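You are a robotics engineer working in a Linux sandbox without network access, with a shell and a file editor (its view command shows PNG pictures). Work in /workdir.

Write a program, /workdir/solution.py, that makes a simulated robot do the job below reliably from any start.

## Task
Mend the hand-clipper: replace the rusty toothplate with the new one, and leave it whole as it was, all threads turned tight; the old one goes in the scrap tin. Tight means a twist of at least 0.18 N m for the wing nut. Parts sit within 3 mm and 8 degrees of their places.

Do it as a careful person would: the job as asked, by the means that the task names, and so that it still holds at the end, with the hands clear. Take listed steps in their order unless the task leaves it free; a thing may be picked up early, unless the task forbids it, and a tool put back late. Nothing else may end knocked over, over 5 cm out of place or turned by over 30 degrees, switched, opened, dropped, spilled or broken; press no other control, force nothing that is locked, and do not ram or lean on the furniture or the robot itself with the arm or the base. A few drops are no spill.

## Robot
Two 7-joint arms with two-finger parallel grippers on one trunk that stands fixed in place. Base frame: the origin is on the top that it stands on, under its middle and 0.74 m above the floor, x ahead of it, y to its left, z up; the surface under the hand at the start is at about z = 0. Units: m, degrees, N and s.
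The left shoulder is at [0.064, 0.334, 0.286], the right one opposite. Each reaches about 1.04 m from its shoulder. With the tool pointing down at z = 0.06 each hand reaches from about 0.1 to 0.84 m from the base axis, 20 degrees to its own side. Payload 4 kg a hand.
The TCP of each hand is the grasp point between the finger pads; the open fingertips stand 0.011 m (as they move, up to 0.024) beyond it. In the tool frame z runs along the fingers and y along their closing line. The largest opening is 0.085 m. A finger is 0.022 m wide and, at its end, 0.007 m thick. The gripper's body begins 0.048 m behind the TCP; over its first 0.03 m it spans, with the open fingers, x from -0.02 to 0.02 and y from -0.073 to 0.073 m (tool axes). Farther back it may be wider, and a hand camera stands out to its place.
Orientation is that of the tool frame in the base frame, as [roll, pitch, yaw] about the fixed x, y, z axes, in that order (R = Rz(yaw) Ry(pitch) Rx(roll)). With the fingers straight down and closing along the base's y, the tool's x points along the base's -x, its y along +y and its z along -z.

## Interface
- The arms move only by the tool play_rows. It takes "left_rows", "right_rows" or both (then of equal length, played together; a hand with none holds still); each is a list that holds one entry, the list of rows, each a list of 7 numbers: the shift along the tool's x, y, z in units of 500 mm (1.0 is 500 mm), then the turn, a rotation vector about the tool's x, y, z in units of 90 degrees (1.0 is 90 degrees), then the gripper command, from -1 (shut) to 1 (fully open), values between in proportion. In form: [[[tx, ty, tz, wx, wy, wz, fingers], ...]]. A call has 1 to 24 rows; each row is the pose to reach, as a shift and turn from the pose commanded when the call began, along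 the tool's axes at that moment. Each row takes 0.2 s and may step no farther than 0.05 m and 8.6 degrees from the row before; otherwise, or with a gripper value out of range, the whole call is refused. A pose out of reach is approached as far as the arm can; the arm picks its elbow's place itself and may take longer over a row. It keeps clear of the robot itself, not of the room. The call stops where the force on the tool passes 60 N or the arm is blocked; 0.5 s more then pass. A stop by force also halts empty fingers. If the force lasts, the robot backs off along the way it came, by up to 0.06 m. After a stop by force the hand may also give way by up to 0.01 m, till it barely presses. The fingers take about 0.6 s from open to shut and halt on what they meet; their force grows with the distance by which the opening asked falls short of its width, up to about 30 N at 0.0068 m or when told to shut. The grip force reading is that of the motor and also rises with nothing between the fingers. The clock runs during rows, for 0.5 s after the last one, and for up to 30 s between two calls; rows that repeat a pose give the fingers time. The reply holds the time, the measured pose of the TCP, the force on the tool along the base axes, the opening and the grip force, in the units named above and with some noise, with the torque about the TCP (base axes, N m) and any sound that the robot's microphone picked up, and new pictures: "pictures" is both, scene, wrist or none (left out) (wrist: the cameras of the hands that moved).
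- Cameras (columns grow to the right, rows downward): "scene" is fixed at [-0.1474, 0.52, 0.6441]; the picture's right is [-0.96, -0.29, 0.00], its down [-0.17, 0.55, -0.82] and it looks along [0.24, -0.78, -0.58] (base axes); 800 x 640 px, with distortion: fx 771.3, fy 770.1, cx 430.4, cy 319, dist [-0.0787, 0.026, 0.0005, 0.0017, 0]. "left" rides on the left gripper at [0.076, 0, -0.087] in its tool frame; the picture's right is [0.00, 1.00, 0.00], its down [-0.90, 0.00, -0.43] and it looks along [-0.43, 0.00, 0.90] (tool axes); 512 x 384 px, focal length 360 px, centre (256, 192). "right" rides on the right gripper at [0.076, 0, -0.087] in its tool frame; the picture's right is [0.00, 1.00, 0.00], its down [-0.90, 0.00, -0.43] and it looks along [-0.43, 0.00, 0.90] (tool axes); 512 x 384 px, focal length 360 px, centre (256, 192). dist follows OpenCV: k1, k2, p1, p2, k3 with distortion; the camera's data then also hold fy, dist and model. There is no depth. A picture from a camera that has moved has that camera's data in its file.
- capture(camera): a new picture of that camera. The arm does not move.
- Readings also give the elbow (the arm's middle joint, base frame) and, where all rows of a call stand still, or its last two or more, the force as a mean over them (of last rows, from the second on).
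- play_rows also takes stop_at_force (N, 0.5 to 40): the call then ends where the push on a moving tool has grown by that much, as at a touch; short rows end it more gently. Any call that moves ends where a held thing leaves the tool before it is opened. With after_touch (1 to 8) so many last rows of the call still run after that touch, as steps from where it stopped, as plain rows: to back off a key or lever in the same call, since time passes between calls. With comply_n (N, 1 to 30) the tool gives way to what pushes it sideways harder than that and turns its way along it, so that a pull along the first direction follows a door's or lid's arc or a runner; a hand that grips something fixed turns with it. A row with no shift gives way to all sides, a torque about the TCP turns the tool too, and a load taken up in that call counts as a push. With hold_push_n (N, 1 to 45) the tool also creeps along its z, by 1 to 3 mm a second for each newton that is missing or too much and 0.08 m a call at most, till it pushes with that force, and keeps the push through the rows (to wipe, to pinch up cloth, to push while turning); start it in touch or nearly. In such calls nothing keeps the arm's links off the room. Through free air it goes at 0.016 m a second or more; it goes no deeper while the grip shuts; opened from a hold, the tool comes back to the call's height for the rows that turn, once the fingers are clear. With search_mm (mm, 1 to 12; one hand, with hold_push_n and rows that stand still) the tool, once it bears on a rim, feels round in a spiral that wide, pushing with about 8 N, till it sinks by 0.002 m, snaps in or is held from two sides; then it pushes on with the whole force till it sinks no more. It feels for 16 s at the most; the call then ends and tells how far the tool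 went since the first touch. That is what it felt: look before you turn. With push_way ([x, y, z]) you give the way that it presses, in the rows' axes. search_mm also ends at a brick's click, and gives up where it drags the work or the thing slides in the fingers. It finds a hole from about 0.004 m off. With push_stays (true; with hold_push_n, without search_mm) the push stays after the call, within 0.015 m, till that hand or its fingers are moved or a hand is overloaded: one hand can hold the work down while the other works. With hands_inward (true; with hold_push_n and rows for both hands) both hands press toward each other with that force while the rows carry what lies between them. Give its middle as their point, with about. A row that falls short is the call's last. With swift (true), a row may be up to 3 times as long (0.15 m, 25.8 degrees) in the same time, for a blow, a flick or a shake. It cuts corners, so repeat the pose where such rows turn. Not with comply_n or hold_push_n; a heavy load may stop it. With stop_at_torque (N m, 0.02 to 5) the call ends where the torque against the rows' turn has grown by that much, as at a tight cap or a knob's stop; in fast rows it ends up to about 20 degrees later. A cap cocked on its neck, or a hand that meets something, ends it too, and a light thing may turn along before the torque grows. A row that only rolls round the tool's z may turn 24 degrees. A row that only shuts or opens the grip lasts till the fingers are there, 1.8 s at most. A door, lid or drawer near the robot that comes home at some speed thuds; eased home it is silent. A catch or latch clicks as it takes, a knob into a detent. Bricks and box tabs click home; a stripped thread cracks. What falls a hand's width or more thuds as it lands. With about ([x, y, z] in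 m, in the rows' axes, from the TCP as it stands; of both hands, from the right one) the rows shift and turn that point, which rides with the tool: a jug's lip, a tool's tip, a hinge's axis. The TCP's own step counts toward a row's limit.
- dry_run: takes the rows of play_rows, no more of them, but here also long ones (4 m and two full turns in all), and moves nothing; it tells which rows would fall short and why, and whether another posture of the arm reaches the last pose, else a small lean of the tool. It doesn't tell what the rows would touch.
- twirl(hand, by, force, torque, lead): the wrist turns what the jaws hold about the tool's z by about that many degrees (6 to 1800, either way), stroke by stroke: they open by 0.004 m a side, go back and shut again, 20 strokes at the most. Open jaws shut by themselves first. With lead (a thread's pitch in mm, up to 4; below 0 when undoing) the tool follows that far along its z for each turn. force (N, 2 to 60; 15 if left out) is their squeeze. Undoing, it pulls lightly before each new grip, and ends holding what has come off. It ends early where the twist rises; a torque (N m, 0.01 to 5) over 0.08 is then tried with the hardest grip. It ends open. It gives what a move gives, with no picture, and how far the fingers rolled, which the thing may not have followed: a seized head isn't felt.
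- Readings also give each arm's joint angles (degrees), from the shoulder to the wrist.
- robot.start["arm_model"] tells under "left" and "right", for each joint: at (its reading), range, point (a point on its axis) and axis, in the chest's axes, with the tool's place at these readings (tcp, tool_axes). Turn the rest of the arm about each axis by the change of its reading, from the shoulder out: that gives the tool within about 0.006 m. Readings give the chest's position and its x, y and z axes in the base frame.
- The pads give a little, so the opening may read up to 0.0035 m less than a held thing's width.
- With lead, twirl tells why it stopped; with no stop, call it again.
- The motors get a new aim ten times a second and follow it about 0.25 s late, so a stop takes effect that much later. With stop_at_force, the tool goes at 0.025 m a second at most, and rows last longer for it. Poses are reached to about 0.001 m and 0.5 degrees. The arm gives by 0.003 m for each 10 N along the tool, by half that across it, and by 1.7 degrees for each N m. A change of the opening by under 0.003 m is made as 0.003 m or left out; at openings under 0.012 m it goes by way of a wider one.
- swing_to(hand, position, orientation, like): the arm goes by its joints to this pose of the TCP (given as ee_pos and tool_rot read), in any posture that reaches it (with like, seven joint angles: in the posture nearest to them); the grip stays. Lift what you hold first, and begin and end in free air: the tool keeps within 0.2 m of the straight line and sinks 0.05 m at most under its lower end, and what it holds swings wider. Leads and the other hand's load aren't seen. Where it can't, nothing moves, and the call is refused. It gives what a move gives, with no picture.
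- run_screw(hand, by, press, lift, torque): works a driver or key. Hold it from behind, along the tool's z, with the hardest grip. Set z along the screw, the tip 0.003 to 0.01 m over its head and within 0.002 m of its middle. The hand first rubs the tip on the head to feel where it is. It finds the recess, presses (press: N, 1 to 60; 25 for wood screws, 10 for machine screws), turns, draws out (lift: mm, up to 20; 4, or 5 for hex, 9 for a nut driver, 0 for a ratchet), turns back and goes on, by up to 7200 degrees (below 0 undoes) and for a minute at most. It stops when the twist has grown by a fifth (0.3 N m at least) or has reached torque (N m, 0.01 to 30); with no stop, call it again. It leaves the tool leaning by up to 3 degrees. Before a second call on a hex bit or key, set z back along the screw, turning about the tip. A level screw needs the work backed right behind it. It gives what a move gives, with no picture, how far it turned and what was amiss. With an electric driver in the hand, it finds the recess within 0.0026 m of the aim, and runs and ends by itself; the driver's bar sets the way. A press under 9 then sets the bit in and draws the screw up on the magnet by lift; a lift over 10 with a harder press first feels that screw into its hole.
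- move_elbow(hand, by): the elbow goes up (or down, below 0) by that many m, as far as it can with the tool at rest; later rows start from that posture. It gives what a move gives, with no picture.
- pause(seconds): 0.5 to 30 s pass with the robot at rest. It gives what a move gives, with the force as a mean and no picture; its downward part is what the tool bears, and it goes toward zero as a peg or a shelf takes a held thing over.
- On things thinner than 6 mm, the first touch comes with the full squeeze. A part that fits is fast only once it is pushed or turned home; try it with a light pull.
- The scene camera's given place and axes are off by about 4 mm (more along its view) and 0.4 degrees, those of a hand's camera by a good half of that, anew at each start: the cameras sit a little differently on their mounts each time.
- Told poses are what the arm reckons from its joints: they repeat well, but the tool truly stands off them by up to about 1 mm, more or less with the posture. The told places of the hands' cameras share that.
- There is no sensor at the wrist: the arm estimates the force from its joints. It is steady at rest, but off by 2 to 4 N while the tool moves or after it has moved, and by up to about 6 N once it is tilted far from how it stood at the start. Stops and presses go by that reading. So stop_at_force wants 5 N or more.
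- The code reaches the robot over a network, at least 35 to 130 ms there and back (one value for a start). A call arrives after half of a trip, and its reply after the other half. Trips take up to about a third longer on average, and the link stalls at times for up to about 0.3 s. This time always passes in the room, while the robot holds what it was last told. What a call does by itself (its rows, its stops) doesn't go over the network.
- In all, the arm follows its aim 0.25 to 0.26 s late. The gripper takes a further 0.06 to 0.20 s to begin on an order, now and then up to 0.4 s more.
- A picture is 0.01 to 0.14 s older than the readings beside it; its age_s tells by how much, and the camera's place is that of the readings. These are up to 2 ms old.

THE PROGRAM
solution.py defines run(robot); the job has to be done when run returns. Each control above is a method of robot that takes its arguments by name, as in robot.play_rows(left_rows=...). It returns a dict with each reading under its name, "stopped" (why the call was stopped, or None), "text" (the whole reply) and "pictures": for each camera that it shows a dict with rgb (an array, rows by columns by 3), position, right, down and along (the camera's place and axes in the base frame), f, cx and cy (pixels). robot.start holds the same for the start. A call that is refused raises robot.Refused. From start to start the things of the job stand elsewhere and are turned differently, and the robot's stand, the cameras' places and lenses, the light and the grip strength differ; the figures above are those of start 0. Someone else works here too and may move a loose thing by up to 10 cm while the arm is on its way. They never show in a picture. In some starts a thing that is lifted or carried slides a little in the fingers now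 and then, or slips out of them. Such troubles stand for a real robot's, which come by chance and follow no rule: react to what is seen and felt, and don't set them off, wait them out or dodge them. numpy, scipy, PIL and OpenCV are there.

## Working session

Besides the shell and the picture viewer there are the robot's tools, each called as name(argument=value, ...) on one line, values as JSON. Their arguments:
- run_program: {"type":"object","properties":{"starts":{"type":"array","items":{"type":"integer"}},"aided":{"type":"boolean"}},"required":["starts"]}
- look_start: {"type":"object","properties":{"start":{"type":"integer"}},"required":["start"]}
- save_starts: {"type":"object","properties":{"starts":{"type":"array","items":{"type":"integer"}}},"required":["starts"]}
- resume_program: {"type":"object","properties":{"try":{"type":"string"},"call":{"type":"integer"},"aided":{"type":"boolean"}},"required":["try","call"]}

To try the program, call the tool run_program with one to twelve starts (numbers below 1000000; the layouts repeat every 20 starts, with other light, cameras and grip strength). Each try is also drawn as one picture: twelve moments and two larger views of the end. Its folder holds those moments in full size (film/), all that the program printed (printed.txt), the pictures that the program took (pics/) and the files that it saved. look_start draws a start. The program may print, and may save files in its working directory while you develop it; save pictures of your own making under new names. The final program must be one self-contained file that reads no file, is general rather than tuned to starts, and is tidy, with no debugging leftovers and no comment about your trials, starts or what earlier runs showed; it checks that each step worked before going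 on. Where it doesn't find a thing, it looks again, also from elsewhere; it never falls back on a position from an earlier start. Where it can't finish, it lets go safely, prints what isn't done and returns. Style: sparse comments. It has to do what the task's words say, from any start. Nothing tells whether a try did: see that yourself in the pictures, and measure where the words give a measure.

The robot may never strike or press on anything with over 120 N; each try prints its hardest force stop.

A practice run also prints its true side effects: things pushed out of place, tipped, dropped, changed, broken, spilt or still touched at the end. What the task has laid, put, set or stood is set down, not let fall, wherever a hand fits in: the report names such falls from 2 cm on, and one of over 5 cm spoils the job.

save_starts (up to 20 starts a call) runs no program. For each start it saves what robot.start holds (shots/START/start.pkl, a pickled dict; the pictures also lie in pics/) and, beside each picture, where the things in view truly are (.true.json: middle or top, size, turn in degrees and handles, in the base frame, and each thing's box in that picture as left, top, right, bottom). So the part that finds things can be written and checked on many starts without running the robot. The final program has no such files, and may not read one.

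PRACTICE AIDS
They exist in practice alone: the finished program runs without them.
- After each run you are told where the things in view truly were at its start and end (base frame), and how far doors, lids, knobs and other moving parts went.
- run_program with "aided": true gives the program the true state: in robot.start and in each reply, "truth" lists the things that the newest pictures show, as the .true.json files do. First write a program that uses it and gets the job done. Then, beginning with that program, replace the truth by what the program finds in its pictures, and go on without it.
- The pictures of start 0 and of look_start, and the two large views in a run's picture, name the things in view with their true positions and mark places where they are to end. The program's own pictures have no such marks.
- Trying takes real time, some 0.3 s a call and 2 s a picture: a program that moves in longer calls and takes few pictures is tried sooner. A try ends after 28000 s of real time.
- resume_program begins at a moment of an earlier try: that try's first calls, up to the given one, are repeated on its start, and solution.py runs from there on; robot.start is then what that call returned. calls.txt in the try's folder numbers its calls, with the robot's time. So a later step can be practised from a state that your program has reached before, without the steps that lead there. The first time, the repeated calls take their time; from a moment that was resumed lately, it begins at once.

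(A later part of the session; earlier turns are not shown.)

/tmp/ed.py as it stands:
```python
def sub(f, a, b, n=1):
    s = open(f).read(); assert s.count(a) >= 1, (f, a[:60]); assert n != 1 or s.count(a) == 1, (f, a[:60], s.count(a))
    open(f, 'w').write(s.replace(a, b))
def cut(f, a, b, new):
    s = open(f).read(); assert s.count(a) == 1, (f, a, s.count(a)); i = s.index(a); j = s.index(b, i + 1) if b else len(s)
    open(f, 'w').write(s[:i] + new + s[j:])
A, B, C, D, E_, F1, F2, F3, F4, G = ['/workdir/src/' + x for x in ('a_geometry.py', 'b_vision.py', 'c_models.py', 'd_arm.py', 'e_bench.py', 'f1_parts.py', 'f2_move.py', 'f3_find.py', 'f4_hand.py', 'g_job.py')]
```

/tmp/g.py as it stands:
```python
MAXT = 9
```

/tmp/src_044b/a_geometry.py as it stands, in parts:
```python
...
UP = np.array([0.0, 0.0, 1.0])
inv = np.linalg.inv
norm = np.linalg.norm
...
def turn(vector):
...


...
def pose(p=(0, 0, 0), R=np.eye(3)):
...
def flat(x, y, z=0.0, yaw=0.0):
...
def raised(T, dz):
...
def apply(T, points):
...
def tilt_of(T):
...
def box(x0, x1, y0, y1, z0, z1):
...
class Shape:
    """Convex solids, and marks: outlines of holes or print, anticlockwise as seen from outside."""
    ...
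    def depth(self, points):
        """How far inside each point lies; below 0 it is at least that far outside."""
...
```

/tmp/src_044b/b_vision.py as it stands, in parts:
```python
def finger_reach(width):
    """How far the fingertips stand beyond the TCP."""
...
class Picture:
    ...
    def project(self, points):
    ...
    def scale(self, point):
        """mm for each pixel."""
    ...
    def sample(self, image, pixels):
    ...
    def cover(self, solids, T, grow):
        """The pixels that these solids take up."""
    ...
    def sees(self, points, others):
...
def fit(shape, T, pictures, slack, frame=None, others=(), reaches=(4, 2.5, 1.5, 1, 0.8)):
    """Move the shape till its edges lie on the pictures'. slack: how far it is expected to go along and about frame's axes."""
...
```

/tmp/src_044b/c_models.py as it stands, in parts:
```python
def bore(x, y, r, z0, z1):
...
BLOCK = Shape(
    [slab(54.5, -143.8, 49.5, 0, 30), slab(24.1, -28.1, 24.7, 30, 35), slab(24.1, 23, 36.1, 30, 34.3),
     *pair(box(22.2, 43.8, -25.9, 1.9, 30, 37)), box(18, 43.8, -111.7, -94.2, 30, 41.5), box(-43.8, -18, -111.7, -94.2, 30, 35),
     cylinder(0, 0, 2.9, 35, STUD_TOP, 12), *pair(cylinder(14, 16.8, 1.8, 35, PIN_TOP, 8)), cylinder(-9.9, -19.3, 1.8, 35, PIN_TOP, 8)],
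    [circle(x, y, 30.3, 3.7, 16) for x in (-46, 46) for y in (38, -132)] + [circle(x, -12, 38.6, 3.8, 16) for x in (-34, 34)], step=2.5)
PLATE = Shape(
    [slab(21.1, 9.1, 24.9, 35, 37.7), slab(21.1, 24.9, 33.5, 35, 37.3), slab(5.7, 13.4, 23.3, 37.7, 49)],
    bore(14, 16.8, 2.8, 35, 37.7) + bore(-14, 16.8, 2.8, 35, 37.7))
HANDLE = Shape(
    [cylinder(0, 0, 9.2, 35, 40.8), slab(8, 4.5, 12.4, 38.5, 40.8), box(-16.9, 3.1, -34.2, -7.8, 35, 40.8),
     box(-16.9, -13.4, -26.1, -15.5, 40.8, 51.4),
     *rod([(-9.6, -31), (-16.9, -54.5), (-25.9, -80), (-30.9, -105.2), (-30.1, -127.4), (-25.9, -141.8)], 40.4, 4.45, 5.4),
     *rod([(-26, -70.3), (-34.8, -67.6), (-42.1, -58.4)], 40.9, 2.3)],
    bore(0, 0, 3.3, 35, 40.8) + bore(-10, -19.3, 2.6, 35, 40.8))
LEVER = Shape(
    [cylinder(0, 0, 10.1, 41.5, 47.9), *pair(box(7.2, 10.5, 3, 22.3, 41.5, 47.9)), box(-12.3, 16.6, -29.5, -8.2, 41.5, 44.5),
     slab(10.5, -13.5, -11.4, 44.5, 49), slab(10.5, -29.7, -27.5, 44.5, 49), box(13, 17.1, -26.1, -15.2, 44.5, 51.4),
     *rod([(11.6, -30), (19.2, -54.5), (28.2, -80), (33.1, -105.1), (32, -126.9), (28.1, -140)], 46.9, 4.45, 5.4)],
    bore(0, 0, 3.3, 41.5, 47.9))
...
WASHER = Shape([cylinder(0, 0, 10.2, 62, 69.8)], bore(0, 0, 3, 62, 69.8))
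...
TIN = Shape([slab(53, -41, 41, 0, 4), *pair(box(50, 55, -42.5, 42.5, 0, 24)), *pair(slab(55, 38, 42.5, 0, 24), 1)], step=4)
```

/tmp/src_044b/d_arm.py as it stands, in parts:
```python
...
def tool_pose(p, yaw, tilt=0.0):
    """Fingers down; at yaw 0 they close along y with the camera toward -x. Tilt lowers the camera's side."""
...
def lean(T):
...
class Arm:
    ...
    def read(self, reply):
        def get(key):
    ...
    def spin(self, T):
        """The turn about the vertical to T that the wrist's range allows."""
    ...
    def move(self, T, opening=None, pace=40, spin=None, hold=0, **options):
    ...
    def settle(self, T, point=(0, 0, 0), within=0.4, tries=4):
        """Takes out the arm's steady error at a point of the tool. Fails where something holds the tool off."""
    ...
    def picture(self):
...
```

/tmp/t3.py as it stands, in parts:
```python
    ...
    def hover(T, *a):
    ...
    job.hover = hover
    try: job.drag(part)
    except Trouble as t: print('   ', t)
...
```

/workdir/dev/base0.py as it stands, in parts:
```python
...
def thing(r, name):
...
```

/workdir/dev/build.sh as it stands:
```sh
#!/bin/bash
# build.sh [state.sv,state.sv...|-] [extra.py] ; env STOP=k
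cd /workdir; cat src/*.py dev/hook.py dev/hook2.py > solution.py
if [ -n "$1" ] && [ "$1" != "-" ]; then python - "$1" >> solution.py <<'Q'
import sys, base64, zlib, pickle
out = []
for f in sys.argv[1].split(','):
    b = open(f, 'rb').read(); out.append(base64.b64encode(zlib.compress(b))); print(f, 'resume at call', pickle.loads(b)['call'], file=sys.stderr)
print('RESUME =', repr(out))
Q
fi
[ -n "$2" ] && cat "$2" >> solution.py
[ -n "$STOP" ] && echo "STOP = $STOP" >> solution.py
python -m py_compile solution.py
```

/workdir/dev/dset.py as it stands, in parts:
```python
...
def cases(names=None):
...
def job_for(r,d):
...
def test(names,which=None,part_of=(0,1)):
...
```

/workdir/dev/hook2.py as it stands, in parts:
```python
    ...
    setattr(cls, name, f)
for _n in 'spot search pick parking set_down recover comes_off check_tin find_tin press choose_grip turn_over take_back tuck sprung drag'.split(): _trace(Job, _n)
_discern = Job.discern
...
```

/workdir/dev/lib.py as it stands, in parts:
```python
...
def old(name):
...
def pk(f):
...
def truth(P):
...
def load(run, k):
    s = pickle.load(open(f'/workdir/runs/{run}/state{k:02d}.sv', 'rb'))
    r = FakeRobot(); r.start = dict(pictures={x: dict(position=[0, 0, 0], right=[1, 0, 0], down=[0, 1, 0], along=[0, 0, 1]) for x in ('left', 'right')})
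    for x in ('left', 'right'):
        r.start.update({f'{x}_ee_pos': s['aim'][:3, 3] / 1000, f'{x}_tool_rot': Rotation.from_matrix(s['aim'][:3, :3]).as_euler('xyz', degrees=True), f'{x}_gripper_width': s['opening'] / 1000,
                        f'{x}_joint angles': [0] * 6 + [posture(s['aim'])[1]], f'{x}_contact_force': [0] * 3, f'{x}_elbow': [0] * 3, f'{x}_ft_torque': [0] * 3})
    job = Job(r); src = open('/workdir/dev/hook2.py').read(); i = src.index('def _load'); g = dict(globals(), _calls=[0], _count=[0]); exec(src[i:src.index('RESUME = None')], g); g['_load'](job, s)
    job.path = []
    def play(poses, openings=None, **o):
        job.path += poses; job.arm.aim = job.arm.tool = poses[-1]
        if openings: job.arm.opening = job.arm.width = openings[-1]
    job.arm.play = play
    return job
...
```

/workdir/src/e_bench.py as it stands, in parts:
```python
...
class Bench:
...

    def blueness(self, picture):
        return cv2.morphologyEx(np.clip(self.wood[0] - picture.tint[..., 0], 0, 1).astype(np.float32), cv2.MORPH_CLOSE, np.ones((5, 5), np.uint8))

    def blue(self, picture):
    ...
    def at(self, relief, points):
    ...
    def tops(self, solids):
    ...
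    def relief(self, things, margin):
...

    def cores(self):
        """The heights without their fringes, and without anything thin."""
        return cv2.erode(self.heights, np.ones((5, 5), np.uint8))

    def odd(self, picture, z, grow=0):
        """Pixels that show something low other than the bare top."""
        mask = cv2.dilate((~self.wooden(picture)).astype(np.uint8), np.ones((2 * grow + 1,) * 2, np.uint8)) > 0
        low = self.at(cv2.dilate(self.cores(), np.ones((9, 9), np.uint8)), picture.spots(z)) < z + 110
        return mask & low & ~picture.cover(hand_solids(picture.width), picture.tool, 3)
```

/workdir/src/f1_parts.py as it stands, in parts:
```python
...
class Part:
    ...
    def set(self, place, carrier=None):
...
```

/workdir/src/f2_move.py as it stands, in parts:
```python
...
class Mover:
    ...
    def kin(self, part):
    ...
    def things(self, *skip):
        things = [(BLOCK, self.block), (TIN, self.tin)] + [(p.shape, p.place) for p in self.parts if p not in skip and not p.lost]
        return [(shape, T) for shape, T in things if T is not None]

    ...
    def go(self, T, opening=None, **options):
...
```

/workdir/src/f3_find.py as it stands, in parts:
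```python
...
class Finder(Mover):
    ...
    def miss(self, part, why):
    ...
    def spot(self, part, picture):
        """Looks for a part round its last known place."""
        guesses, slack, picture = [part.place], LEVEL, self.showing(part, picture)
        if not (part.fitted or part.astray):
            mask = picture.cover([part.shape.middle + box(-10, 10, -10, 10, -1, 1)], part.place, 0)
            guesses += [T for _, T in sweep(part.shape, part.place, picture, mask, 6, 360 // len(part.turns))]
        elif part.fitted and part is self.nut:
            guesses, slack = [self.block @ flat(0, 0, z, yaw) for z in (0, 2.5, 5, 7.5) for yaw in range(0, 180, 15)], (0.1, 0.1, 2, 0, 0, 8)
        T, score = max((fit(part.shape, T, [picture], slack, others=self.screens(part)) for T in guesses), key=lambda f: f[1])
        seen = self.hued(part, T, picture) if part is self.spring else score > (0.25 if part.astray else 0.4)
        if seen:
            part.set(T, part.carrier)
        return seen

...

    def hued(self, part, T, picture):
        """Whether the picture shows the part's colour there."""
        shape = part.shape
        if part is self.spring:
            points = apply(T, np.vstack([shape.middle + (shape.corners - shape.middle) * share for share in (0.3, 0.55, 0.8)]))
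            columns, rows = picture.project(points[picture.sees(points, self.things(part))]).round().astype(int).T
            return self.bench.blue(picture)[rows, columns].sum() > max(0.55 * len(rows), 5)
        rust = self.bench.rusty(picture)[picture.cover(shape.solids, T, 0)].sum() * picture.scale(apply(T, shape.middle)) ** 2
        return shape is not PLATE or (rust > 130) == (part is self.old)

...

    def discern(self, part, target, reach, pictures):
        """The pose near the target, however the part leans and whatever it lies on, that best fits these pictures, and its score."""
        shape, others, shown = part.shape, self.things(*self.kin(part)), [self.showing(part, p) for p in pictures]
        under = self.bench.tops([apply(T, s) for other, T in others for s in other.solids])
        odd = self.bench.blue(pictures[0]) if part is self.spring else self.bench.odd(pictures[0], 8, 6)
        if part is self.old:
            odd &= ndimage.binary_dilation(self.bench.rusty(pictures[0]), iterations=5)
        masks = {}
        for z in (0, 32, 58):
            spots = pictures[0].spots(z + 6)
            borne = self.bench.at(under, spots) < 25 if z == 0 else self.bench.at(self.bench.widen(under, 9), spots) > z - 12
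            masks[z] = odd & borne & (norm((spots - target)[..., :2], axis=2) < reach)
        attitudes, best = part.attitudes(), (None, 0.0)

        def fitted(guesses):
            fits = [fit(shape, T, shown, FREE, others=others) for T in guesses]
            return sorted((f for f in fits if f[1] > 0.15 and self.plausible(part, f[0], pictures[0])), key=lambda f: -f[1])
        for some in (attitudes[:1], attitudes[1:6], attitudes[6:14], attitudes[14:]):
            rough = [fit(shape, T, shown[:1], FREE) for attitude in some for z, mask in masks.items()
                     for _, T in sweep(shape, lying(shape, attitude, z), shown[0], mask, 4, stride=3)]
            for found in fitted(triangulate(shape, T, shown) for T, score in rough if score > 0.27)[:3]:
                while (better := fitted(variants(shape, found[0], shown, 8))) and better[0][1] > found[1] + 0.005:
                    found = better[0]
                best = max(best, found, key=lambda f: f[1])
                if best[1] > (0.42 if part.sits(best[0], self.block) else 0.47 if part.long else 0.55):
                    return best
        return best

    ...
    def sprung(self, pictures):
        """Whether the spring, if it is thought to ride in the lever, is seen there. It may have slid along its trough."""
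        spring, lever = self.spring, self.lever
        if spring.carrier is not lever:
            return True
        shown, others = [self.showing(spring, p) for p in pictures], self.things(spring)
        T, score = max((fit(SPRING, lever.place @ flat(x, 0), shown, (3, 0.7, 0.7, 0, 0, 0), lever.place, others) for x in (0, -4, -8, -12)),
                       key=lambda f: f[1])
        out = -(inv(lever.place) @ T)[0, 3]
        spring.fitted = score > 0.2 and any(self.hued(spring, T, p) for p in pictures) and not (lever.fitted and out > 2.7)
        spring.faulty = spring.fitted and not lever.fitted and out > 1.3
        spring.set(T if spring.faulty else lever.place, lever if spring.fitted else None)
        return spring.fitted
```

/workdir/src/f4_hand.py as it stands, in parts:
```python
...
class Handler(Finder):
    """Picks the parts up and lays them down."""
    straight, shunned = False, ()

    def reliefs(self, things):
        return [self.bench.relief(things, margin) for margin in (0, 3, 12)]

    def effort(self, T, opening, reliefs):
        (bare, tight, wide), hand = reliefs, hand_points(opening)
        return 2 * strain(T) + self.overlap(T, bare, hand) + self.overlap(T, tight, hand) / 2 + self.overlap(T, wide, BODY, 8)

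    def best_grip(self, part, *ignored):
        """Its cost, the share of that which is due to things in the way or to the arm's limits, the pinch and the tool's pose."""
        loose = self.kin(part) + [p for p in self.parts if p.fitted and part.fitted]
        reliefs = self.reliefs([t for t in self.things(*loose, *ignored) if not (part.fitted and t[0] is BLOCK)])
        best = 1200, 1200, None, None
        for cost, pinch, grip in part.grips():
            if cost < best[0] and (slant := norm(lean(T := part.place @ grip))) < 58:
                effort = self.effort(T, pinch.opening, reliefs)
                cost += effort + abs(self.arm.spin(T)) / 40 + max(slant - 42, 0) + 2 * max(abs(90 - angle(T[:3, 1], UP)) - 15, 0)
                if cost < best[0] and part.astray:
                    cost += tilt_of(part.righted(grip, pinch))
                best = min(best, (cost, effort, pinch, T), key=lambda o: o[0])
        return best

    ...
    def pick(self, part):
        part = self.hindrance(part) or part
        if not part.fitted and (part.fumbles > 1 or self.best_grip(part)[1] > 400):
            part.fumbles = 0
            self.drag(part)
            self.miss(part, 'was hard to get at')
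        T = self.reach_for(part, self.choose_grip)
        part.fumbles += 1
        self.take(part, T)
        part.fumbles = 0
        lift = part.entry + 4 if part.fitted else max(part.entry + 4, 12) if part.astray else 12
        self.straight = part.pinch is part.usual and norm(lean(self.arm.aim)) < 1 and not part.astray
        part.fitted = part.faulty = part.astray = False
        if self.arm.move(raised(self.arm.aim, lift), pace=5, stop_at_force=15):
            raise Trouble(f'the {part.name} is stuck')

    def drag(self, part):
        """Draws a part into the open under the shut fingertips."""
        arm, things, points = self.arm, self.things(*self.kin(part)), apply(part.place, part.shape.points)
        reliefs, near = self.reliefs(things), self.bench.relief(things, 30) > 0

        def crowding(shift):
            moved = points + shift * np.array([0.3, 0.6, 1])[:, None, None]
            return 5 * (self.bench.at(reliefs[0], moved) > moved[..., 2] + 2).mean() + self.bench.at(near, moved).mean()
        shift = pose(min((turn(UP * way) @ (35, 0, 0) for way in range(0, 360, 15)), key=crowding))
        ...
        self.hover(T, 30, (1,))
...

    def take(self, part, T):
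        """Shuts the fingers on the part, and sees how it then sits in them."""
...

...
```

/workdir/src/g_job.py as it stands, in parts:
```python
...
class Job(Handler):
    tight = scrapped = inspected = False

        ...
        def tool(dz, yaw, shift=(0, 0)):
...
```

View /tmp/m1.png

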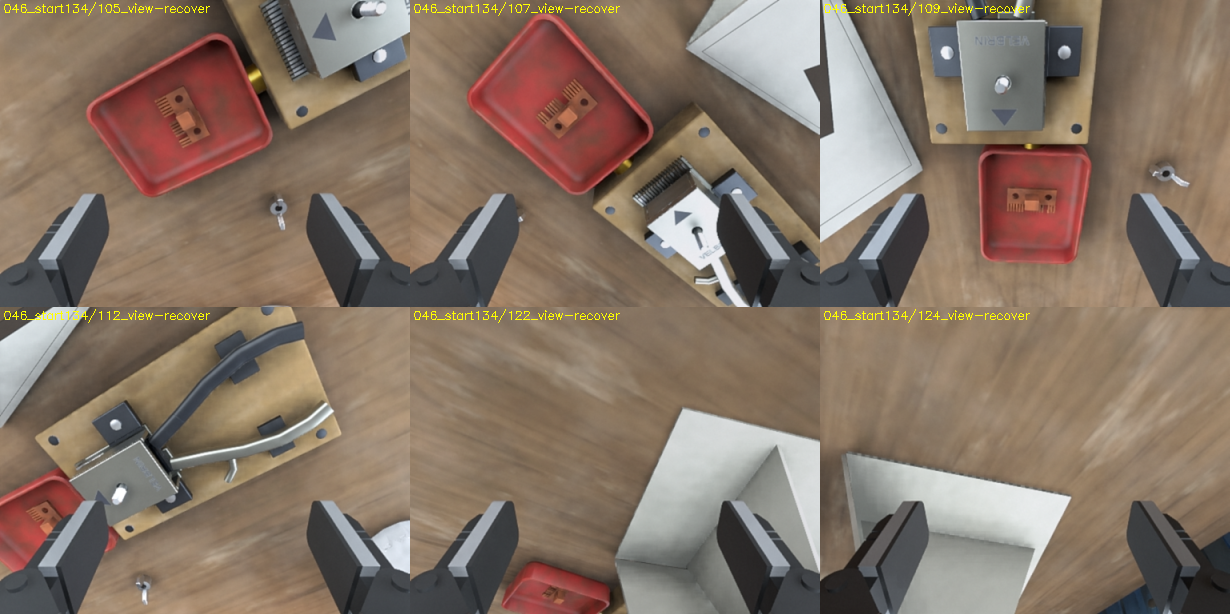

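```bash
cd /workdir; sed -n '/FORCED finger lever/,$p' runs/044_start135/log.txt | grep -v "None at\|block 0\|regard\|askew\|press\|comes_off" | head -24 | cut -c1-220; python - <<'E'
exec(open('/workdir/dev/dset.py').read())
for r, d, P, t in cases(['washer']):
    try: job, part = job_for(r, d)
    except Exception: continue
    if d['T'] is None: continue
    out = []
    for p in P:
        m = p.cover(WASHER.solids, d['T'], 0); v = (p.tint - job.bench.wood)[m]
        if len(v): out.append(np.median(v, 0)[:2].round(2))
    print(r, d['count'], 'err %.0f' % norm(apply(d['T'], WASHER.middle) - np.array(t['centre']) * 1000), 's %.2f' % d['score'], *out)
for r in ('044_start120', '044_start127', '044_start129', '044_start139', '043_start101', '043_start103','043_start104', '037_start81', '037_start82', '037_start83'):
    job = load(r, 4); p = pk(sorted(glob.glob(f'/workdir/runs/{r}/*park*.pk'))[1]); T = p.d['state']['parts']['washer'][0]
    v = (p.tint - job.bench.wood)[p.cover(WASHER.solids, T, 0)]
    q = pk(f'{r}/009'); b = (q.tint - job.bench.wood)[q.cover([box(-50, 50, 38, 48, 29, 30)], job.block, 0)]
    print(r, 'washer', np.percentile(v, [25, 50, 75], 0)[:, :2].T.round(2).tolist(), 'block', np.median(b, 0)[:2].round(2))
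E
grep -n "tint" src/b_vision.py
```

```text
   FORCED finger lever 15 16 [ 256.7 -262.   118.4]
   TROUBLE Slipped('forced') call 290 at (256.7 -262.0 118.4 y-140.2 t179.6) ion.py", line 1935, in _playF1
   truth [('finger lever', [0.247, -0.282, 0.062], -9.0, 18, [0.031, 0.093]), ('coil spring', [0.112, -0.345, 0.006], 65.0, 156, [-0.002, 0.014])]
21 find the finger lever | call 293 t 470 cpu 48
      discern #58 finger lever [ 322.03 -286.84    8.  ] 100.16195977802212 score 0.51 cpu 52 [ 320.44 -331.3    12.01] yaw -19 tilt 63 ([0.247, -0.282, 0.062], -9.0, 18, [0.031, 0.093])
   t489 sprung #58  w85.3 False  
   t489 recover #58 finger lever (285.0 -267.7 -5.1 y-19.2 t62.6) w85.3 None   fitted False astray True
22 find the spring | call 304 t 489 cpu 101
      discern #62 spring [ 325.72 -290.67   20.  ] 130 score 0.00 cpu 0
      discern #73 spring [ 239.54 -259.77   30.  ] 130 score 0.00 cpu 0 ([0.112, -0.345, 0.006], 65.0, 156, [-0.002, 0.014])
   t597 find_tin #76  w85.3 False  
      discern #76 spring [269.43  53.71   0.  ] 80 score 0.00 cpu 0
   TROUBLE Trouble('the spring is not to be seen') call 359 at (269.3 33.0 116.2 y162.0 t179.9) ion.py", line 1214, in recover
23 find the finger lever | call 361 t 606 cpu 111
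      discern #80 finger lever [ 320.01 -333.32    8.  ] 100.16195977802212 score 0.48 cpu 22 [ 245.67 -282.22   63.11] yaw -9 tilt 19 ([0.247, -0.282, 0.062], -9.0, 18, [0.031, 0.093])
   t622 sprung #80  w85.3 True  
   t622 recover #80 finger lever (243.7 -209.8 37.0 y-9.1 t18.5) w85.3 None   fitted False astray True
24 pick up the finger lever | call 372 t 622 cpu 135
   t646 choose_grip #80 finger lever (243.7 -209.8 37.0 y-9.1 t18.5) w85.3 (250.6 -274.4 88.5 y-152.7 t172.6)   pinch 9.3 lean [ 6.54 -3.4   0.  ]
   t653 spot #81 finger lever (243.9 -210.2 37.0 y-9.1 t18.5) w85.3 True  score 0.61
   t653 choose_grip #81 finger lever (243.9 -210.2 37.0 y-9.1 t18.5) w85.3 (250.8 -274.8 88.5 y-152.6 t172.6)   pinch 9.3 lean [ 6.54 -3.39  0.  ]
   t667 pick #82 finger lever (243.9 -210.3 77.6 y-8.7 t18.7) w9.5 None  score 0.56
25 lay the finger lever aside | call 388 t 667 cpu 135
   t668 parking #82 finger lever (243.7 -210.4 77.9 y-8.7 t18.7) w9.5 (365.3 148.8 -41.5 y-9.5 t0.0)  
035_start60 64 err 1 s 0.83 [ 0.63 -0.56] [ 0.68 -0.58] [ 0.69 -0.58]
035_start71 23 err 2 s 0.74 [ 0.79 -0.62] [ 0.74 -0.62] [ 0.68 -0.62]
043_start101 78 err 1 s 0.80 [ 0.79 -0.6 ] [ 0.79 -0.61] [ 0.49 -0.56]
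043_start103 66 err 1 s 0.61 [ 0.39 -0.4 ] [ 0.5  -0.43] [ 0.6 -0.5]
043_start103 73 err 1 s 0.75 [ 0.02 -0.25] [ 0.7  -0.61] [ 0.69 -0.63]
043_start108 23 err 1 s 0.80 [ 0.79 -0.62] [ 0.79 -0.64] [ 0.38 -0.52]
043_start112 24 err 2 s 0.73 [ 0.78 -0.64] [ 0.79 -0.63] [ 0.7  -0.64]
044_start134 92 err 2 s 0.57 [ 0.52 -0.38] [ 0.54 -0.42] [ 0.73 -0.49]
044_start134 102 err 2 s 0.61 [0.59 0.52] [ 0.57 -0.34] [ 0.75 -0.45]
044_start137 26 err 1 s 0.71 [ 0.05 -0.26] [-0.21 -0.07] [ 0.78 -0.65]
046_start134 109 err 109 s 0.40 [-0.34  0.02] [ 0.02 -0.07]
044_start120 washer [[0.71, 0.83, 0.86], [-0.69, -0.65, -0.49]] block [-0.26 -0.03]
044_start127 washer [[0.72, 0.85, 0.88], [-0.69, -0.65, -0.5]] block [-0.08 -0.02]
044_start129 washer [[0.72, 0.85, 0.89], [-0.69, -0.64, -0.48]] block [-0.24 -0.03]
044_start139 washer [[0.57, 0.66, 0.71], [-0.7, -0.65, -0.52]] block [-0.3  -0.02]
043_start101 washer [[0.7, 0.81, 0.84], [-0.69, -0.64, -0.49]] block [-0.23 -0.03]
043_start103 washer [[0.69, 0.85, 0.88], [-0.7, -0.66, -0.46]] block [-0.27 -0.02]
043_start104 washer [[0.7, 0.82, 0.84], [-0.68, -0.65, -0.5]] block [-0.31 -0.02]
037_start81 washer [[0.7, 0.83, 0.87], [-0.7, -0.65, -0.49]] block [-0.3  -0.03]
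037_start82 washer [[0.69, 0.82, 0.87], [-0.69, -0.64, -0.46]] block [-0.21 -0.03]
037_start83 washer [[0.73, 0.83, 0.87], [-0.69, -0.65, -0.52]] block [-0.28 -0.02]
45:        self.tint = cv2.GaussianBlur(cv2.merge([r - b, r + b - 2 * g, (r + g + b) / 3]), (0, 0), 0.8)
```

```bash
cd /workdir; sed -n '/^def fit/,/^def calibrate/p' src/b_vision.py | head -80; cat > /tmp/t4.py <<'E'
exec(open('/workdir/dev/dset.py').read())
HEAD = {'finger lever': Shape(LEVER.solids[:7], bore(0, 0, 3.3, 41.5, 47.9)), 'thumb handle': Shape(HANDLE.solids[:4], bore(0, 0, 3.3, 35, 40.8) + bore(-10, -19.3, 2.6, 35, 40.8))}
out = []
for f in sorted(glob.glob('/workdir/runs/04[3-6]*/discern*.dc')):
    d = pickle.load(open(f, 'rb')); r = f.split('/')[-2]
    if d['name'] not in HEAD or d['T'] is None or d['score'] < 0.38: continue
    try: P = [pk(f'{r}/{k:03d}') for k in range(d['count'] - 2, d['count'] + 1)]; job, part = job_for(r, d)
    except Exception: continue
    t = truth(P).get(d['name']); err = norm(apply(d['T'], part.shape.middle) - np.array(t['centre']) * 1000) if t else 999
    others = job.things(*job.kin(part))
    s = fit(HEAD[d['name']], d['T'], P, (0.3,) * 6, others=others)[1]
    m = [p.cover(part.shape.solids, d['T'], 0) for p in P]
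    light = np.median(np.hstack([(p.tint - job.bench.wood)[k][:, 2] for p, k in zip(P, m)]))
    out.append((err > 6, d['name'][-5:], round(s, 2), round(d['score'], 2), round(light, 2), r, d['count'], round(err), round(tilt_of(d['T']))))
for o in sorted(out): print(*o) if o[0] or o[2] < 0.42 else None
print(len(out), [(n, np.percentile([o[4] for o in out if not o[0] and o[1] == n], [0, 50, 100])) for n in ('lever', 'andle')])
E
python /tmp/t4.py
```

```text
def fit(shape, T, pictures, slack, frame=None, others=(), reaches=(4, 2.5, 1.5, 1, 0.8)):
    """Move the shape till its edges lie on the pictures'. slack: how far it is expected to go along and about frame's axes."""
    frame = pose(apply(T, shape.middle)) if frame is None else frame
    pivot, axes = frame[:3, 3], np.kron(np.eye(2), frame[:3, :3])
    stiffness, moved, score = np.diag(np.maximum(slack, 1e-3) ** -2.0), np.zeros(6), 0.0
    for reach in reaches:
        H, g, found, total = stiffness.copy(), -stiffness @ moved, 0.0, 10.0
        for picture in pictures:
            index, points, pixels, normals = picture.edges(shape, T, others)
            if len(index):
                offsets, quality = picture.match(pixels, normals, reach)
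                J = picture.jacobian(points, normals, pivot) @ axes
                weights = weigh(shape, index, offsets, quality, reach)
                H += J.T @ (J * weights[:, None])
                g += J.T @ (weights * offsets)
                found += (shape.length[index] * quality * np.exp(-offsets ** 2 / 2)).sum()
                total += shape.length[index].sum()
        step = np.linalg.solve(H, g)
        T, moved, score = nudge(T, axes @ step, pivot), moved + step, found / total
    return T, score


def imprint(shape, T, picture, others):
    """A copy of the shape with the edges just as this picture shows them."""
    index, _, pixels, normals = picture.edges(shape, T, others)
    seen = copy.copy(shape)
    seen.bias, seen.length = shape.bias.copy(), 0.15 * shape.length
    if len(index):
        offsets, quality = picture.match(pixels, normals, 1)
        good = (np.abs(offsets) < 1.5) & (quality > 0.3)
        seen.bias[index[good]], seen.length[index[good]] = offsets[good], (shape.length[index] * quality)[good]
    return seen


def sweep(shape, rest, picture, mask, keep, yaws=360, stride=2):
    """The likeliest poses of a shape that lies as in rest, with its middle on a pixel of the mask."""
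    middle, guesses = apply(rest, shape.middle), []
    rest = flat(-middle[0], -middle[1]) @ rest
    pixels = np.argwhere(mask[::stride, ::stride])[:, ::-1] * stride
    if not len(pixels):
        return []
    spots = picture.ground(pixels, middle[2]) * (1, 1, 0)
    tiles = pixels // (36 * stride) @ (1, 100)
    for tile in np.unique(tiles):
        near, best = spots[tiles == tile], []
        centre = near.mean(0)
        distance = norm(picture.eye - centre)
        if distance < 900:
            for yaw in np.arange(0, yaws, np.clip(0.35 * stride * distance / shape.radius, 3, 15)):
                scores = picture.rate(shape, flat(*centre, yaw) @ rest, near - centre)
                best.append((scores.max(), flat(*near[scores.argmax()], yaw) @ rest))
        guesses += sorted(best, key=lambda g: -g[0])[:3]
    return sorted(guesses, key=lambda g: -g[0])[:keep]


def triangulate(shape, T, pictures):
    """Moves the shape along the first camera's line of sight to where the others see it best."""
    shifts = np.outer(np.arange(-24, 25), unit(apply(T, shape.middle) - pictures[0].eye))
    return pose(shifts[sum(p.rate(shape, T, shifts) for p in pictures[1:]).argmax()]) @ T


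def variants(shape, T, pictures, keep):
    """The likeliest poses that differ from T by a turn about one of the shape's main axes, and a shift."""
    centre = shape.points.mean(0)
    axes = np.linalg.svd(shape.points - centre, full_matrices=False)[2]
    turns = [turn(axes[0] * roll) @ turn(axes[2] * flip) for roll in range(0, 360, 20) for flip in (0, 180)]
    turns += [turn(axis * way * step * min(300 / shape.radius, 15)) for axis in axes[1:] for way in (-1, 1) for step in range(1, 6)]
    shifts = np.array(list(itertools.product((-6, -4, -2, -1, 0, 1, 2, 4, 6), *[range(-3, 4)] * 2))) * np.array([1.5, 1, 1]) * min(shape.radius / 15, 2) @ axes @ T[:3, :3].T
    guesses = []
    for S in (T @ about(centre, R) for R in turns):
        scores = sum(p.rate(shape, S, shifts) for p in pictures)
        guesses.append((scores.max(), pose(shifts[scores.argmax()]) @ S))
    return [S for _, S in sorted(guesses, key=lambda g: -g[0])[:keep]]


def calibrate(shape, T, pictures, others):
False lever 0.09 0.66 -0.5 044_start127 64 4 17
False lever 0.36 0.45 -0.52 044_start125 45 1 5
False lever 0.36 0.5 -0.58 044_start120 31 1 4
False lever 0.37 0.45 -0.53 044_start125 38 2 2
False lever 0.38 0.46 -0.54 044_start125 31 2 2
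True andle 0.28 0.52 0.46 044_start125 56 206 42
True andle 0.3 0.53 0.44 044_start125 60 223 55
True andle 0.31 0.57 0.41 044_start125 68 221 48
True andle 0.31 0.57 0.42 044_start125 64 221 48
True andle 0.34 0.58 0.47 044_start125 72 222 48
True lever 0.1 0.63 -0.46 044_start127 55 10 22
True lever 0.11 0.48 -0.52 043_start104 31 8 21
True lever 0.14 0.4 -0.38 043_start111 31 35 85
True lever 0.37 0.4 -0.11 043_start106 48 30 111
True lever 0.39 0.51 0.09 044_start135 58 102 63
51 [('lever', array([-0.73, -0.5 , -0.28])), ('andle', array([-0.13,  0.  ,  0.29]))]
```

```bash
cd /workdir; sed -i 's/    s = fit(HEAD.*/    s = (job.bench.at(job.bench.heights, apply(d["T"], part.shape.inner)) > 0).mean()/; s/if o\[0\] or o\[2\] < 0.42/if o[0] or o[2] > 0.0/' /tmp/t4.py; sed -i "s/    others = job.things/    ks = [int(g[-5:-3]) for g in sorted(glob.glob(f'\/workdir\/runs\/{r}\/state*.sv'))]; job = load(r, ks[0]); others = job.things/" /tmp/t4.py; python /tmp/t4.py; sed -n '/FORCED finger lever/,$p' runs/044_start127/log.txt | grep -v "None at\|block 0\|regard\|askew\|press\|comes_off" | head -40 | cut -c1-200;
```

```text
True andle 0.4 0.52 0.46 044_start125 56 206 42
True andle 0.54 0.57 0.42 044_start125 64 221 48
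True andle 0.6 0.57 0.41 044_start125 68 221 48
True andle 0.65 0.53 0.44 044_start125 60 223 55
True andle 0.68 0.58 0.47 044_start125 72 222 48
True lever 0.0 0.4 -0.38 043_start111 31 35 85
True lever 0.0 0.4 -0.11 043_start106 48 30 111
True lever 0.0 0.48 -0.52 043_start104 31 8 21
True lever 0.0 0.63 -0.46 044_start127 55 10 22
True lever 0.75 0.51 0.09 044_start135 58 102 63
51 [('lever', array([-0.73, -0.5 , -0.28])), ('andle', array([-0.13,  0.  ,  0.29]))]
   FORCED finger lever 13 14 [ 306.6 -163.2  118. ]
   TROUBLE Slipped('forced') call 273 at (306.6 -163.2 118.0 y-19.7 t179.3) ion.py", line 1935, in _playF1
   truth [('finger lever', [0.306, -0.186, 0.049], 0.0, 7, [0.038, 0.059]), ('coil spring', [0.258, -0.154, 0.042], -73.0, 90, [0.03, 0.054])]
19 find the finger lever | call 276 t 449 cpu 42
      discern #55 finger lever [ 327.33 -291.42    8.  ] 100.16195977802212 score 0.63 cpu 9 [ 307.17 -187.06   58.55] yaw 1 tilt 22 ([0.306, -0.186, 0.049], 0.0, 7, [0.038, 0.059])
   t463 sprung #55  w85.3 False  
   t463 recover #55 finger lever (277.2 -127.0 20.5 y0.7 t22.4) w85.3 None   fitted False astray True
20 find the spring | call 285 t 463 cpu 52
      discern #59 spring [ 270.2  -145.24    8.  ] 27.481185841096995 score 0.60 cpu 3 [ 258.83 -154.39   43.49] yaw 55 tilt 86 ([0.258, -0.154, 0.042], -73.0, 90, [0.03, 0.054])
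   t482 recover #59 spring (275.0 -102.4 39.4 y50.7 t86.3) w85.3 None   fitted False astray True
21 pick up the finger lever | call 294 t 482 cpu 55
   t487 choose_grip #59 finger lever (277.2 -127.0 20.5 y0.7 t22.4) w85.3 (319.2 -175.9 75.3 y66.9 t157.6)   pinch 9.3 lean [ 1.   22.37  0.  ]
   t491 spot #60 finger lever (277.7 -126.0 20.5 y0.5 t22.4) w85.3 True  score 0.39
   t491 choose_grip #60 finger lever (277.7 -126.0 20.5 y0.5 t22.4) w85.3 (319.6 -174.9 75.3 y66.7 t157.6)   pinch 9.3 lean [ 1.06 22.37  0.  ]
   TROUBLE Trouble('the finger lever was not between the fingers') call 308 at (319.3 -174.7 105.3 y67.2 t157.7) lution.py", line 1307, in shut
22 find the finger lever | call 310 t 506 cpu 56
      discern #64 finger lever [ 311.41 -291.72    8.  ] 100.16195977802212 score 0.66 cpu 8 [ 298.87 -189.13   52.63] yaw -5 tilt 17 ([0.299, -0.189, 0.049], -5.0, 8, [0.038, 0.06])
   t520 sprung #64  w85.3 True  
   t520 recover #64 finger lever (277.3 -130.0 7.8 y-4.6 t17.2) w85.3 None   fitted False astray True
23 find the spring | call 319 t 520 cpu 65
      discern #68 spring [ 272.58 -140.47    8.  ] 27.481185841096995 score 0.58 cpu 3 [ 258.5  -154.6    43.42] yaw 71 tilt 87 ([0.258, -0.154, 0.042], -73.0, 90, [0.03, 0.054])
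   t538 recover #68 spring (277.9 -103.7 40.1 y46.9 t87.2) w85.3 None   fitted False astray True
24 pick up the finger lever | call 328 t 538 cpu 69
   t543 choose_grip #68 finger lever (277.3 -130.0 7.8 y-4.6 t17.2) w85.3 (310.2 -177.5 69.6 y87.4 t162.8)   pinch 9.3 lean [-1.52 17.17  0.  ]
   t546 spot #69 finger lever (277.6 -130.0 7.8 y-4.6 t17.2) w85.3 True  score 0.47
   t546 choose_grip #69 finger lever (277.6 -130.0 7.8 y-4.6 t17.2) w85.3 (310.4 -177.5 69.6 y87.3 t162.8)   pinch 9.3 lean [-1.5  17.17  0.  ]
   t557 pick #70 finger lever (277.5 -129.9 47.7 y-4.7 t17.2) w9.9 None  score 0.34
25 lay the finger lever aside | call 339 t 557 cpu 69
   t559 parking #70 finger lever (277.4 -129.6 48.3 y-4.7 t17.2) w9.9 (320.3 -312.3 -41.5 y-94.7 t0.0)  
      play {'stop_at_force': 5} touch at [ 270.  -326.2   28.2] goal [ 270.64 -325.72   19.32] F [-0.9  2.4  1. ] tq [-0.23 -0.25  0.24] q7 -87.9 []
   t568 set_down #71 finger lever (320.3 -312.3 -41.5 y-94.7 t0.0) w20.0 None  
   t569 spot #72 finger lever (318.3 -313.8 -41.5 y-94.6 t0.0) w20.0 True  score 0.59
26 pick up the spring | call 347 t 569 cpu 71
   t571 choose_grip #72 spring (277.9 -103.7 40.1 y46.9 t87.2) w20.0 (257.7 -155.5 65.2 y48.1 t176.8)   pinch 12 lean [ 2.34 -2.14  0.  ]
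   t578 spot #73 spring (278.4 -103.6 40.1 y46.5 t87.2) w84.7 True  score 0.52
   t578 choose_grip #73 spring (278.4 -103.6 40.1 y46.5 t87.2) w84.7 (257.7 -155.3 65.2 y47.6 t176.8)   pinch 12 lean [ 2.32 -2.16  0.  ]
      play {'stop_at_force': 8} touch at [ 257.6 -155.3   69.1] goal [ 257.73 -155.26   65.24] F [-0.2  2.5  1.3] tq [-0.48 -0.12  0.05] q7 36.5 []
   TROUBLE Trouble('the fingers met something beside the spring') call 354 at (257.6 -155.3 99.5 y50.1 t177.0) on.py", line 1301, in approach
27 find the spring | call 356 t 586 cpu 74
      discern #77 spring [ 272.32 -140.31    8.  ] 27.481185841096995 score 0.58 cpu 6 [ 258.64 -154.35   43.74] yaw 171 tilt 91 ([0.258, -0.154, 0.042], -73.0, 90, [0.03, 0.054])
```

```bash
cd /workdir; python - <<'E'
exec(open('/tmp/ed.py').read())
cut(E_, "    def cores(self):", "    def odd(", "")
sub(E_, "cv2.dilate(self.cores(), np.ones((9, 9), np.uint8))", "cv2.dilate(cv2.erode(self.heights, np.ones((5, 5), np.uint8)), np.ones((9, 9), np.uint8))")
sub(E_, '''    def blueness(self''', '''    def brassy(self, picture):
        warm, purple, _ = np.moveaxis(picture.tint - self.wood, 2, 0)
        return (warm > 0.25) & (purple < -0.25)

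    def blueness(self''')
cut(F3, "    def hued(self", "    def discern", '''    def hued(self, part, T, pictures):
        """Whether these pictures show the part's colour there."""
        shape, middle = part.shape, apply(T, part.shape.middle)

        def area(hue):
            return max(hue(p)[p.cover(shape.solids, T, 0)].sum() * p.scale(middle) ** 2 for p in pictures)
        if part is self.spring:
            points = apply(T, np.vstack([shape.middle + (shape.corners - shape.middle) * share for share in (0.3, 0.55, 0.8)]))
            blues = [p.sample(self.bench.blue(p).astype(np.uint8), p.project(points[p.sees(points, self.things(part))])[None]) for p in pictures]
            return any(blue.sum() > max(0.55 * blue.size, 5) for blue in blues)
        if part is self.washer:
            return area(self.bench.brassy) > 60
        return shape is not PLATE or (area(self.bench.rusty) > 130) == (part is self.old)

    def plausible(self, part, T, pictures):
        """It lies neither in the table nor in another thing. The edge of something bulky may look like a long part."""
        inner = apply(T, part.shape.inner)
        buried = inner[:, 2] < -1
        for shape, S in self.things(*self.kin(part)):
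            buried |= shape.depth(apply(inv(S), inner)) > 0.5
        bulk = self.bench.at(cv2.morphologyEx(self.bench.heights, cv2.MORPH_OPEN, np.ones((7, 7), np.uint8)), inner) > 0
        return buried.mean() < 0.12 and not (part.long and bulk.mean() > 0.25) and self.hued(part, T, pictures)

''')
sub(F3, "self.plausible(part, f[0], pictures[0])", "self.plausible(part, f[0], pictures)")
sub(F3, "self.hued(part, T, picture) if", "self.hued(part, T, [picture]) if")
sub(F3, "any(self.hued(spring, T, p) for p in pictures)", "self.hued(spring, T, pictures)")
E
sed -n '/def sample/,/^$/p;/def sees/,/^$/p;/def painted/,/^$/p;/def project/,/^$/p' src/b_vision.py
```

```text
    def painted(self, shade):
        """The same view, showing only this shade."""
        other = copy.copy(self)
        other.features, other.cached = cv2.GaussianBlur(np.dstack([shade] * 3) * 60, (0, 0), 0.8), None
        return other

    def project(self, points):
        local = apply(self.view, points)
        xy = local[..., :2] / np.maximum(local[..., 2:], 1)
        if self.dist.any():
            k1, k2, p1, p2, k3 = self.dist[:5]
            x, y = xy[..., 0], xy[..., 1]
            r2 = np.minimum(x * x + y * y, 1.2)
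            gain = 1 + r2 * (k1 + r2 * (k2 + r2 * k3))
            xy = np.stack([x * gain + 2 * p1 * x * y + p2 * (r2 + 2 * x * x), y * gain + p1 * (r2 + 2 * y * y) + 2 * p2 * x * y], -1)
        return xy * self.focal + self.centre

    def sample(self, image, pixels):
        pixels = pixels.astype(np.float32)
        return cv2.remap(image, pixels[..., 0], pixels[..., 1], cv2.INTER_LINEAR, borderMode=cv2.BORDER_REPLICATE)

    def sees(self, points, others):
        seen = self.inside(self.project(points))
        for screen, S, margin in [(s, S, -0.25) for s, S in others] + [(hand_shape(self.width), self.tool, 1.0)]:
            S = inv(S)
            seen[seen] = ~screen.hides(apply(S, points[seen]), apply(S, self.eye), margin)
        return seen
```

```bash
cd /workdir; python - <<'E'
exec(open('/tmp/ed.py').read())
cut(F3, "            blues = [", "        if part is self.washer", '''            pixels = [p.project(points[p.sees(points, self.things(part))]).round().astype(int) for p in pictures]
            return any(self.bench.blue(p)[u[:, 1], u[:, 0]].sum() > max(0.55 * len(u), 5) for p, u in zip(pictures, pixels))
''')
sub(F2, "return [(shape, T) for shape, T in things if T is not None]", "return [(shape, T) for shape, T in things if T is not None and shape not in skip]")
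sub(F4, '''        loose = self.kin(part) + [p for p in self.parts if p.fitted and part.fitted]
        reliefs = self.reliefs([t for t in self.things(*loose, *ignored) if not (part.fitted and t[0] is BLOCK)])
''', '''        clipper = [BLOCK] + [p for p in self.parts if p.fitted] if part.fitted else []
        reliefs = self.reliefs(self.things(*self.kin(part), *clipper, *ignored))
''')
sub(F4, '''        if not part.fitted and (part.fumbles > 1 or self.best_grip(part)[1] > 400):
            part.fumbles = 0
            self.drag(part)
            self.miss(part, 'was hard to get at')
''', '''        if not part.fitted and (part.fumbles > 1 or self.best_grip(part)[1] > 400) and self.make_room(part):
            part.fumbles = 0
            self.miss(part, 'was hard to get at')
''')
sub(F4, '''    straight, shunned = False, ()''', '''    straight, shifted, shunned = False, False, ()''')
cut(F4, "    def drag(self, part):", "    def take(self", '''    def make_room(self, part):
        """Draws the tin a little away from the part, once at the most, or else the part into the open."""
        points = apply(part.place, part.shape.points)
        if (self.bench.at(self.bench.tops([apply(self.tin, TIN.corners)]), points) > 0).mean() > 0.3:
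            return False
        if not self.shifted and self.best_grip(part, TIN)[1] < self.best_grip(part)[1] - 100:
            rims = apply(self.tin, np.array([(52, 0, 24), (-52, 0, 24), (0, 40, 24), (0, -40, 24)]))
            if (shift := self.drag(apply(self.tin, TIN.points), rims, self.things(TIN, *[self.old] * self.scrapped), 27)) is not None:
                self.shifted, self.tin = True, shift @ self.tin
                if self.scrapped:
                    self.old.set(shift @ self.old.place)
                return True
        spots = [apply(part.place, p.tip) + UP * 4.5 for p in part.others[:2]] if part.long else [(*part.middle[:2], points[:, 2].max())]
        return self.drag(points, spots, self.things(*self.kin(part)), 35) is not None

    def drag(self, points, spots, things, length):
        """Presses the shut fingertips on one of these spots of a thing, and draws it toward more room. Returns the shift, if any."""
        arm, reliefs, near = self.arm, self.reliefs(things), self.bench.relief(things, 30) > 0

        def crowding(shift):
            moved = points + shift * np.array([0.3, 0.6, 1])[:, None, None]
            return 5 * (self.bench.at(reliefs[0], moved) > moved[..., 2] + 2).mean() + self.bench.at(near, moved).mean()
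        shift = pose(min((turn(UP * way) @ (length, 0, 0) for way in range(0, 360, 15)), key=crowding))
        leans = [(0, 0, 0)] + [(*axis, slant) for axis in ((1, 0), (-1, 0), (0, 1), (0, -1)) for slant in (3, 20, 32, 44)]
        poses = [tool_pose(spot, yaw) @ pose(R=turn((x * slant, y * slant, 0))) @ flat(8 * y, -5 * x, -finger_reach(1))
                 for spot in spots for yaw in range(0, 360, 15) for x, y, slant in leans]
        efforts = [self.effort(T, 1, reliefs) + self.effort(shift @ T, 1, reliefs) for T in poses]
        effort, T = min(zip(efforts, poses), key=lambda o: o[0] + norm(lean(o[1])) + abs(arm.spin(o[1])) / 40)
        if effort > 100:
            return None
        self.hover(T, 30, (1,))
        arm.settle(arm.aim)
        borne = arm.move(raised(T, -8), pace=3, stop_at_force=5) and arm.tool[2, 3] < T[2, 3] + 5
        if borne:
            arm.move(raised(arm.aim, -2), hold=1)
            arm.move(shift @ arm.aim, pace=4, stop_at_force=15)
        self.go(raised(arm.aim, 30))
        return shift if borne else None

''')
H = '/workdir/dev/hook2.py'
sub(H, "sprung drag'", "sprung make_room'")
E
sed -i 's/job.drag(part)/print("   ->", job.make_room(part))/' /tmp/t3.py; dev/build.sh -; python /tmp/t3.py; grep -n "corners" src/a_geometry.py
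```

```text
044_start138 lever [ 420. -198.    6.] tilt 178 cost 1200 effort 1200 None hind None
   drag [ 409.6 -186.3   34.6] lean [ -5. -19.   0.] h 75 shift [-34.   9.] effort [0, 0] strain 0
   hover at [ 410. -186.   80.]
   -> False
   cpu 1
044_start137 spring [ 252. -106.    5.] tilt 0 cost 345 effort 267 (array([250.4, -94.1,  25.4]), array([-12.,  -2.,   0.]), -81) hind None
   drag [252.4 -99.7  35.4] lean [ 3. -0.  0.] h -90 shift [25. 25.] effort [17, 0] strain 0
   hover at [ 252. -100.   65.]
   -> False
   cpu 5
044_start134 washer [ 277. -101.   10.] tilt 88 cost 664 effort 542 (array([279.9, -96.2,  33.4]), array([8., 8., 0.]), -89) hind None
   -> False
   cpu 5
044_start135 spring [ 111. -345.    5.] tilt 0 cost 1200 effort 1200 None hind None
   -> False
   cpu 4
044_start132 nut [ 284. -104.    8.] tilt 97 cost 211 effort 87 (array([ 290.2, -102.7,   27.5]), array([ 5., 16.,  0.]), 76) hind None
   drag [ 283.7 -103.6   40.1] lean [0. 0. 0.] h 30 shift [35.  0.] effort [0, 0] strain 0
   hover at [ 284. -104.   70.]
   -> False
   cpu 3
043_start118 old [243. -49.   6.] tilt 135 cost 587 effort 413 (array([243.4, -47.3,  32.8]), array([9., 2., 0.]), -85) hind None
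   drag [304.6  55.1  48.4] lean [0. 0. 0.] h 0 shift [23. 13.] effort [0, 0] strain 0
   hover at [305.  55.  78.]
   drag [243.  -49.   44.8] lean [0. 0. 0.] h 0 shift [-30.  17.] effort [0, 0] strain 0
   hover at [243. -49.  75.]
   -> False
   cpu 7
[368.   244.    28.76] 89.08754389833601
109:        self.corners = np.vstack(self.solids)
110:        self.low, self.high = self.corners.min(0), self.corners.max(0)
112:        self.radius = norm(self.corners - self.middle, axis=1).max()
114:        vertices = np.vstack([self.corners, *marks])
152:        planes = ConvexHull(self.corners).equations
```

```bash
cd /workdir; python - <<'E'
exec(open('/tmp/ed.py').read())
sub(F4, "if (self.bench.at(self.bench.tops([apply(self.tin, TIN.corners)]), points) > 0).mean() > 0.3:", "if (np.abs(apply(inv(self.tin), points)[:, :2]) < (48, 36)).all(1).mean() > 0.2:")
E
dev/build.sh -; python /tmp/t3.py | grep -A3 134; STOP=46 dev/build.sh runs/044_start134/state40.sv /tmp/g.py;  (python -c "
exec(open('dev/dset.py').read()); test(None, None)" > /tmp/ds.txt 2>&1 &)
```

```text
044_start134 washer [ 277. -101.   10.] tilt 88 cost 664 effort 542 (array([279.9, -96.2,  33.4]), array([8., 8., 0.]), -89) hind None
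Traceback (most recent call last):
  File "/tmp/t3.py", line 14, in <module>
    try: print("   ->", job.make_room(part))
                        ~~~~~~~~~~~~~^^^^^^
  File "/workdir/src/f4_hand.py", line 108, in make_room
    if (shift := self.drag(apply(self.tin, TIN.points), rims, self.things(TIN, *[self.old] * self.scrapped), 27)) is not None:
                                                                                ~~~~~~~~~~~^~~~~~~~~~~~~~~
TypeError: can't multiply sequence by non-int of type 'numpy.bool'
runs/044_start134/state40.sv resume at call 489
```

resume_program(try="044_start134", call=489, aided=true)

```text
start 134: the program ran to its end; ended at 876 s after 2 calls; force stops 0; side effects: none; picture: runs/047_start134/film.png
truly, at the start (base frame, m): new toothplate middle [0.175, -0.148, 0.007], turned 138.0 degrees; thumb handle middle [0.272, -0.229, 0.044], turned 0.0 degrees; finger lever middle [0.303, -0.224, 0.047], turned 0.0 degrees; head cover middle [0.29, -0.166, 0.051], turned 0.0 degrees; brass washer middle [0.29, -0.165, 0.066], turned 0.0 degrees; wing nut middle [0.29, -0.165, 0.079], turned 0.0 degrees; rusty toothplate middle [0.29, -0.143, 0.042], turned 0.0 degrees; scrap tin top [0.296, -0.04, 0.004], turned -89.0 degrees; clipper leaflet middle [0.512, -0.259, 0.133], turned -75.0 degrees; scrap tin middle [0.296, -0.04, 0.012], turned -89.0 degrees
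truly, at the end (base frame, m): new toothplate middle [0.291, -0.143, 0.042], turned -1.0 degrees; thumb handle middle [0.273, -0.229, 0.043], turned 1.0 degrees; finger lever middle [0.303, -0.224, 0.047], turned -1.0 degrees; head cover middle [0.29, -0.166, 0.051], turned 0.0 degrees; brass washer middle [0.277, -0.101, 0.009], turned 2.0 degrees; wing nut middle [0.165, -0.08, 0.01], turned 160.0 degrees; rusty toothplate middle [0.299, -0.041, 0.011], turned 3.0 degrees; scrap tin top [0.299, -0.04, 0.004], turned -87.0 degrees; scrap tin middle [0.299, -0.04, 0.012], turned -87.0 degrees; clipper leaflet middle [0.512, -0.259, 0.133], turned -75.0 degrees
CRASH 41 TypeError("can't multiply sequence by non-int of type 'numpy.bool'") call 491
```

```bash
cd /workdir; python - <<'E'
exec(open('/tmp/ed.py').read())
cut(F4, "            rims = apply(", "                return True", '''            rims, scrap = apply(self.tin, np.array([(52, 0, 24), (-52, 0, 24), (0, 40, 24), (0, -40, 24)])), [self.old] if self.scrapped else []
            if (shift := self.drag(apply(self.tin, TIN.points), rims, self.things(TIN, *scrap), 27)) is not None:
                self.shifted, self.tin = True, shift @ self.tin
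                for plate in scrap:
                    plate.set(shift @ plate.place)
''')
sub(F4, "straight, shifted, shunned = False, False, ()", "straight, scrapped, shifted, shunned = False, False, False, ()")
sub(G, "tight = scrapped = inspected = False", "tight = inspected = False")
E
dev/build.sh -; python /tmp/t3.py | grep -A3 134; STOP=46 dev/build.sh runs/044_start134/state40.sv /tmp/g.py
```

```text
044_start134 washer [ 277. -101.   10.] tilt 88 cost 664 effort 542 (array([279.9, -96.2,  33.4]), array([8., 8., 0.]), -89) hind None
   drag [296.4  10.1  48.4] lean [0. 0. 0.] h 135 shift [-7. 26.] effort [0, 0] strain 0
   hover at [296.  10.  78.]
   -> Falseruns/044_start134/state40.sv resume at call 489
```

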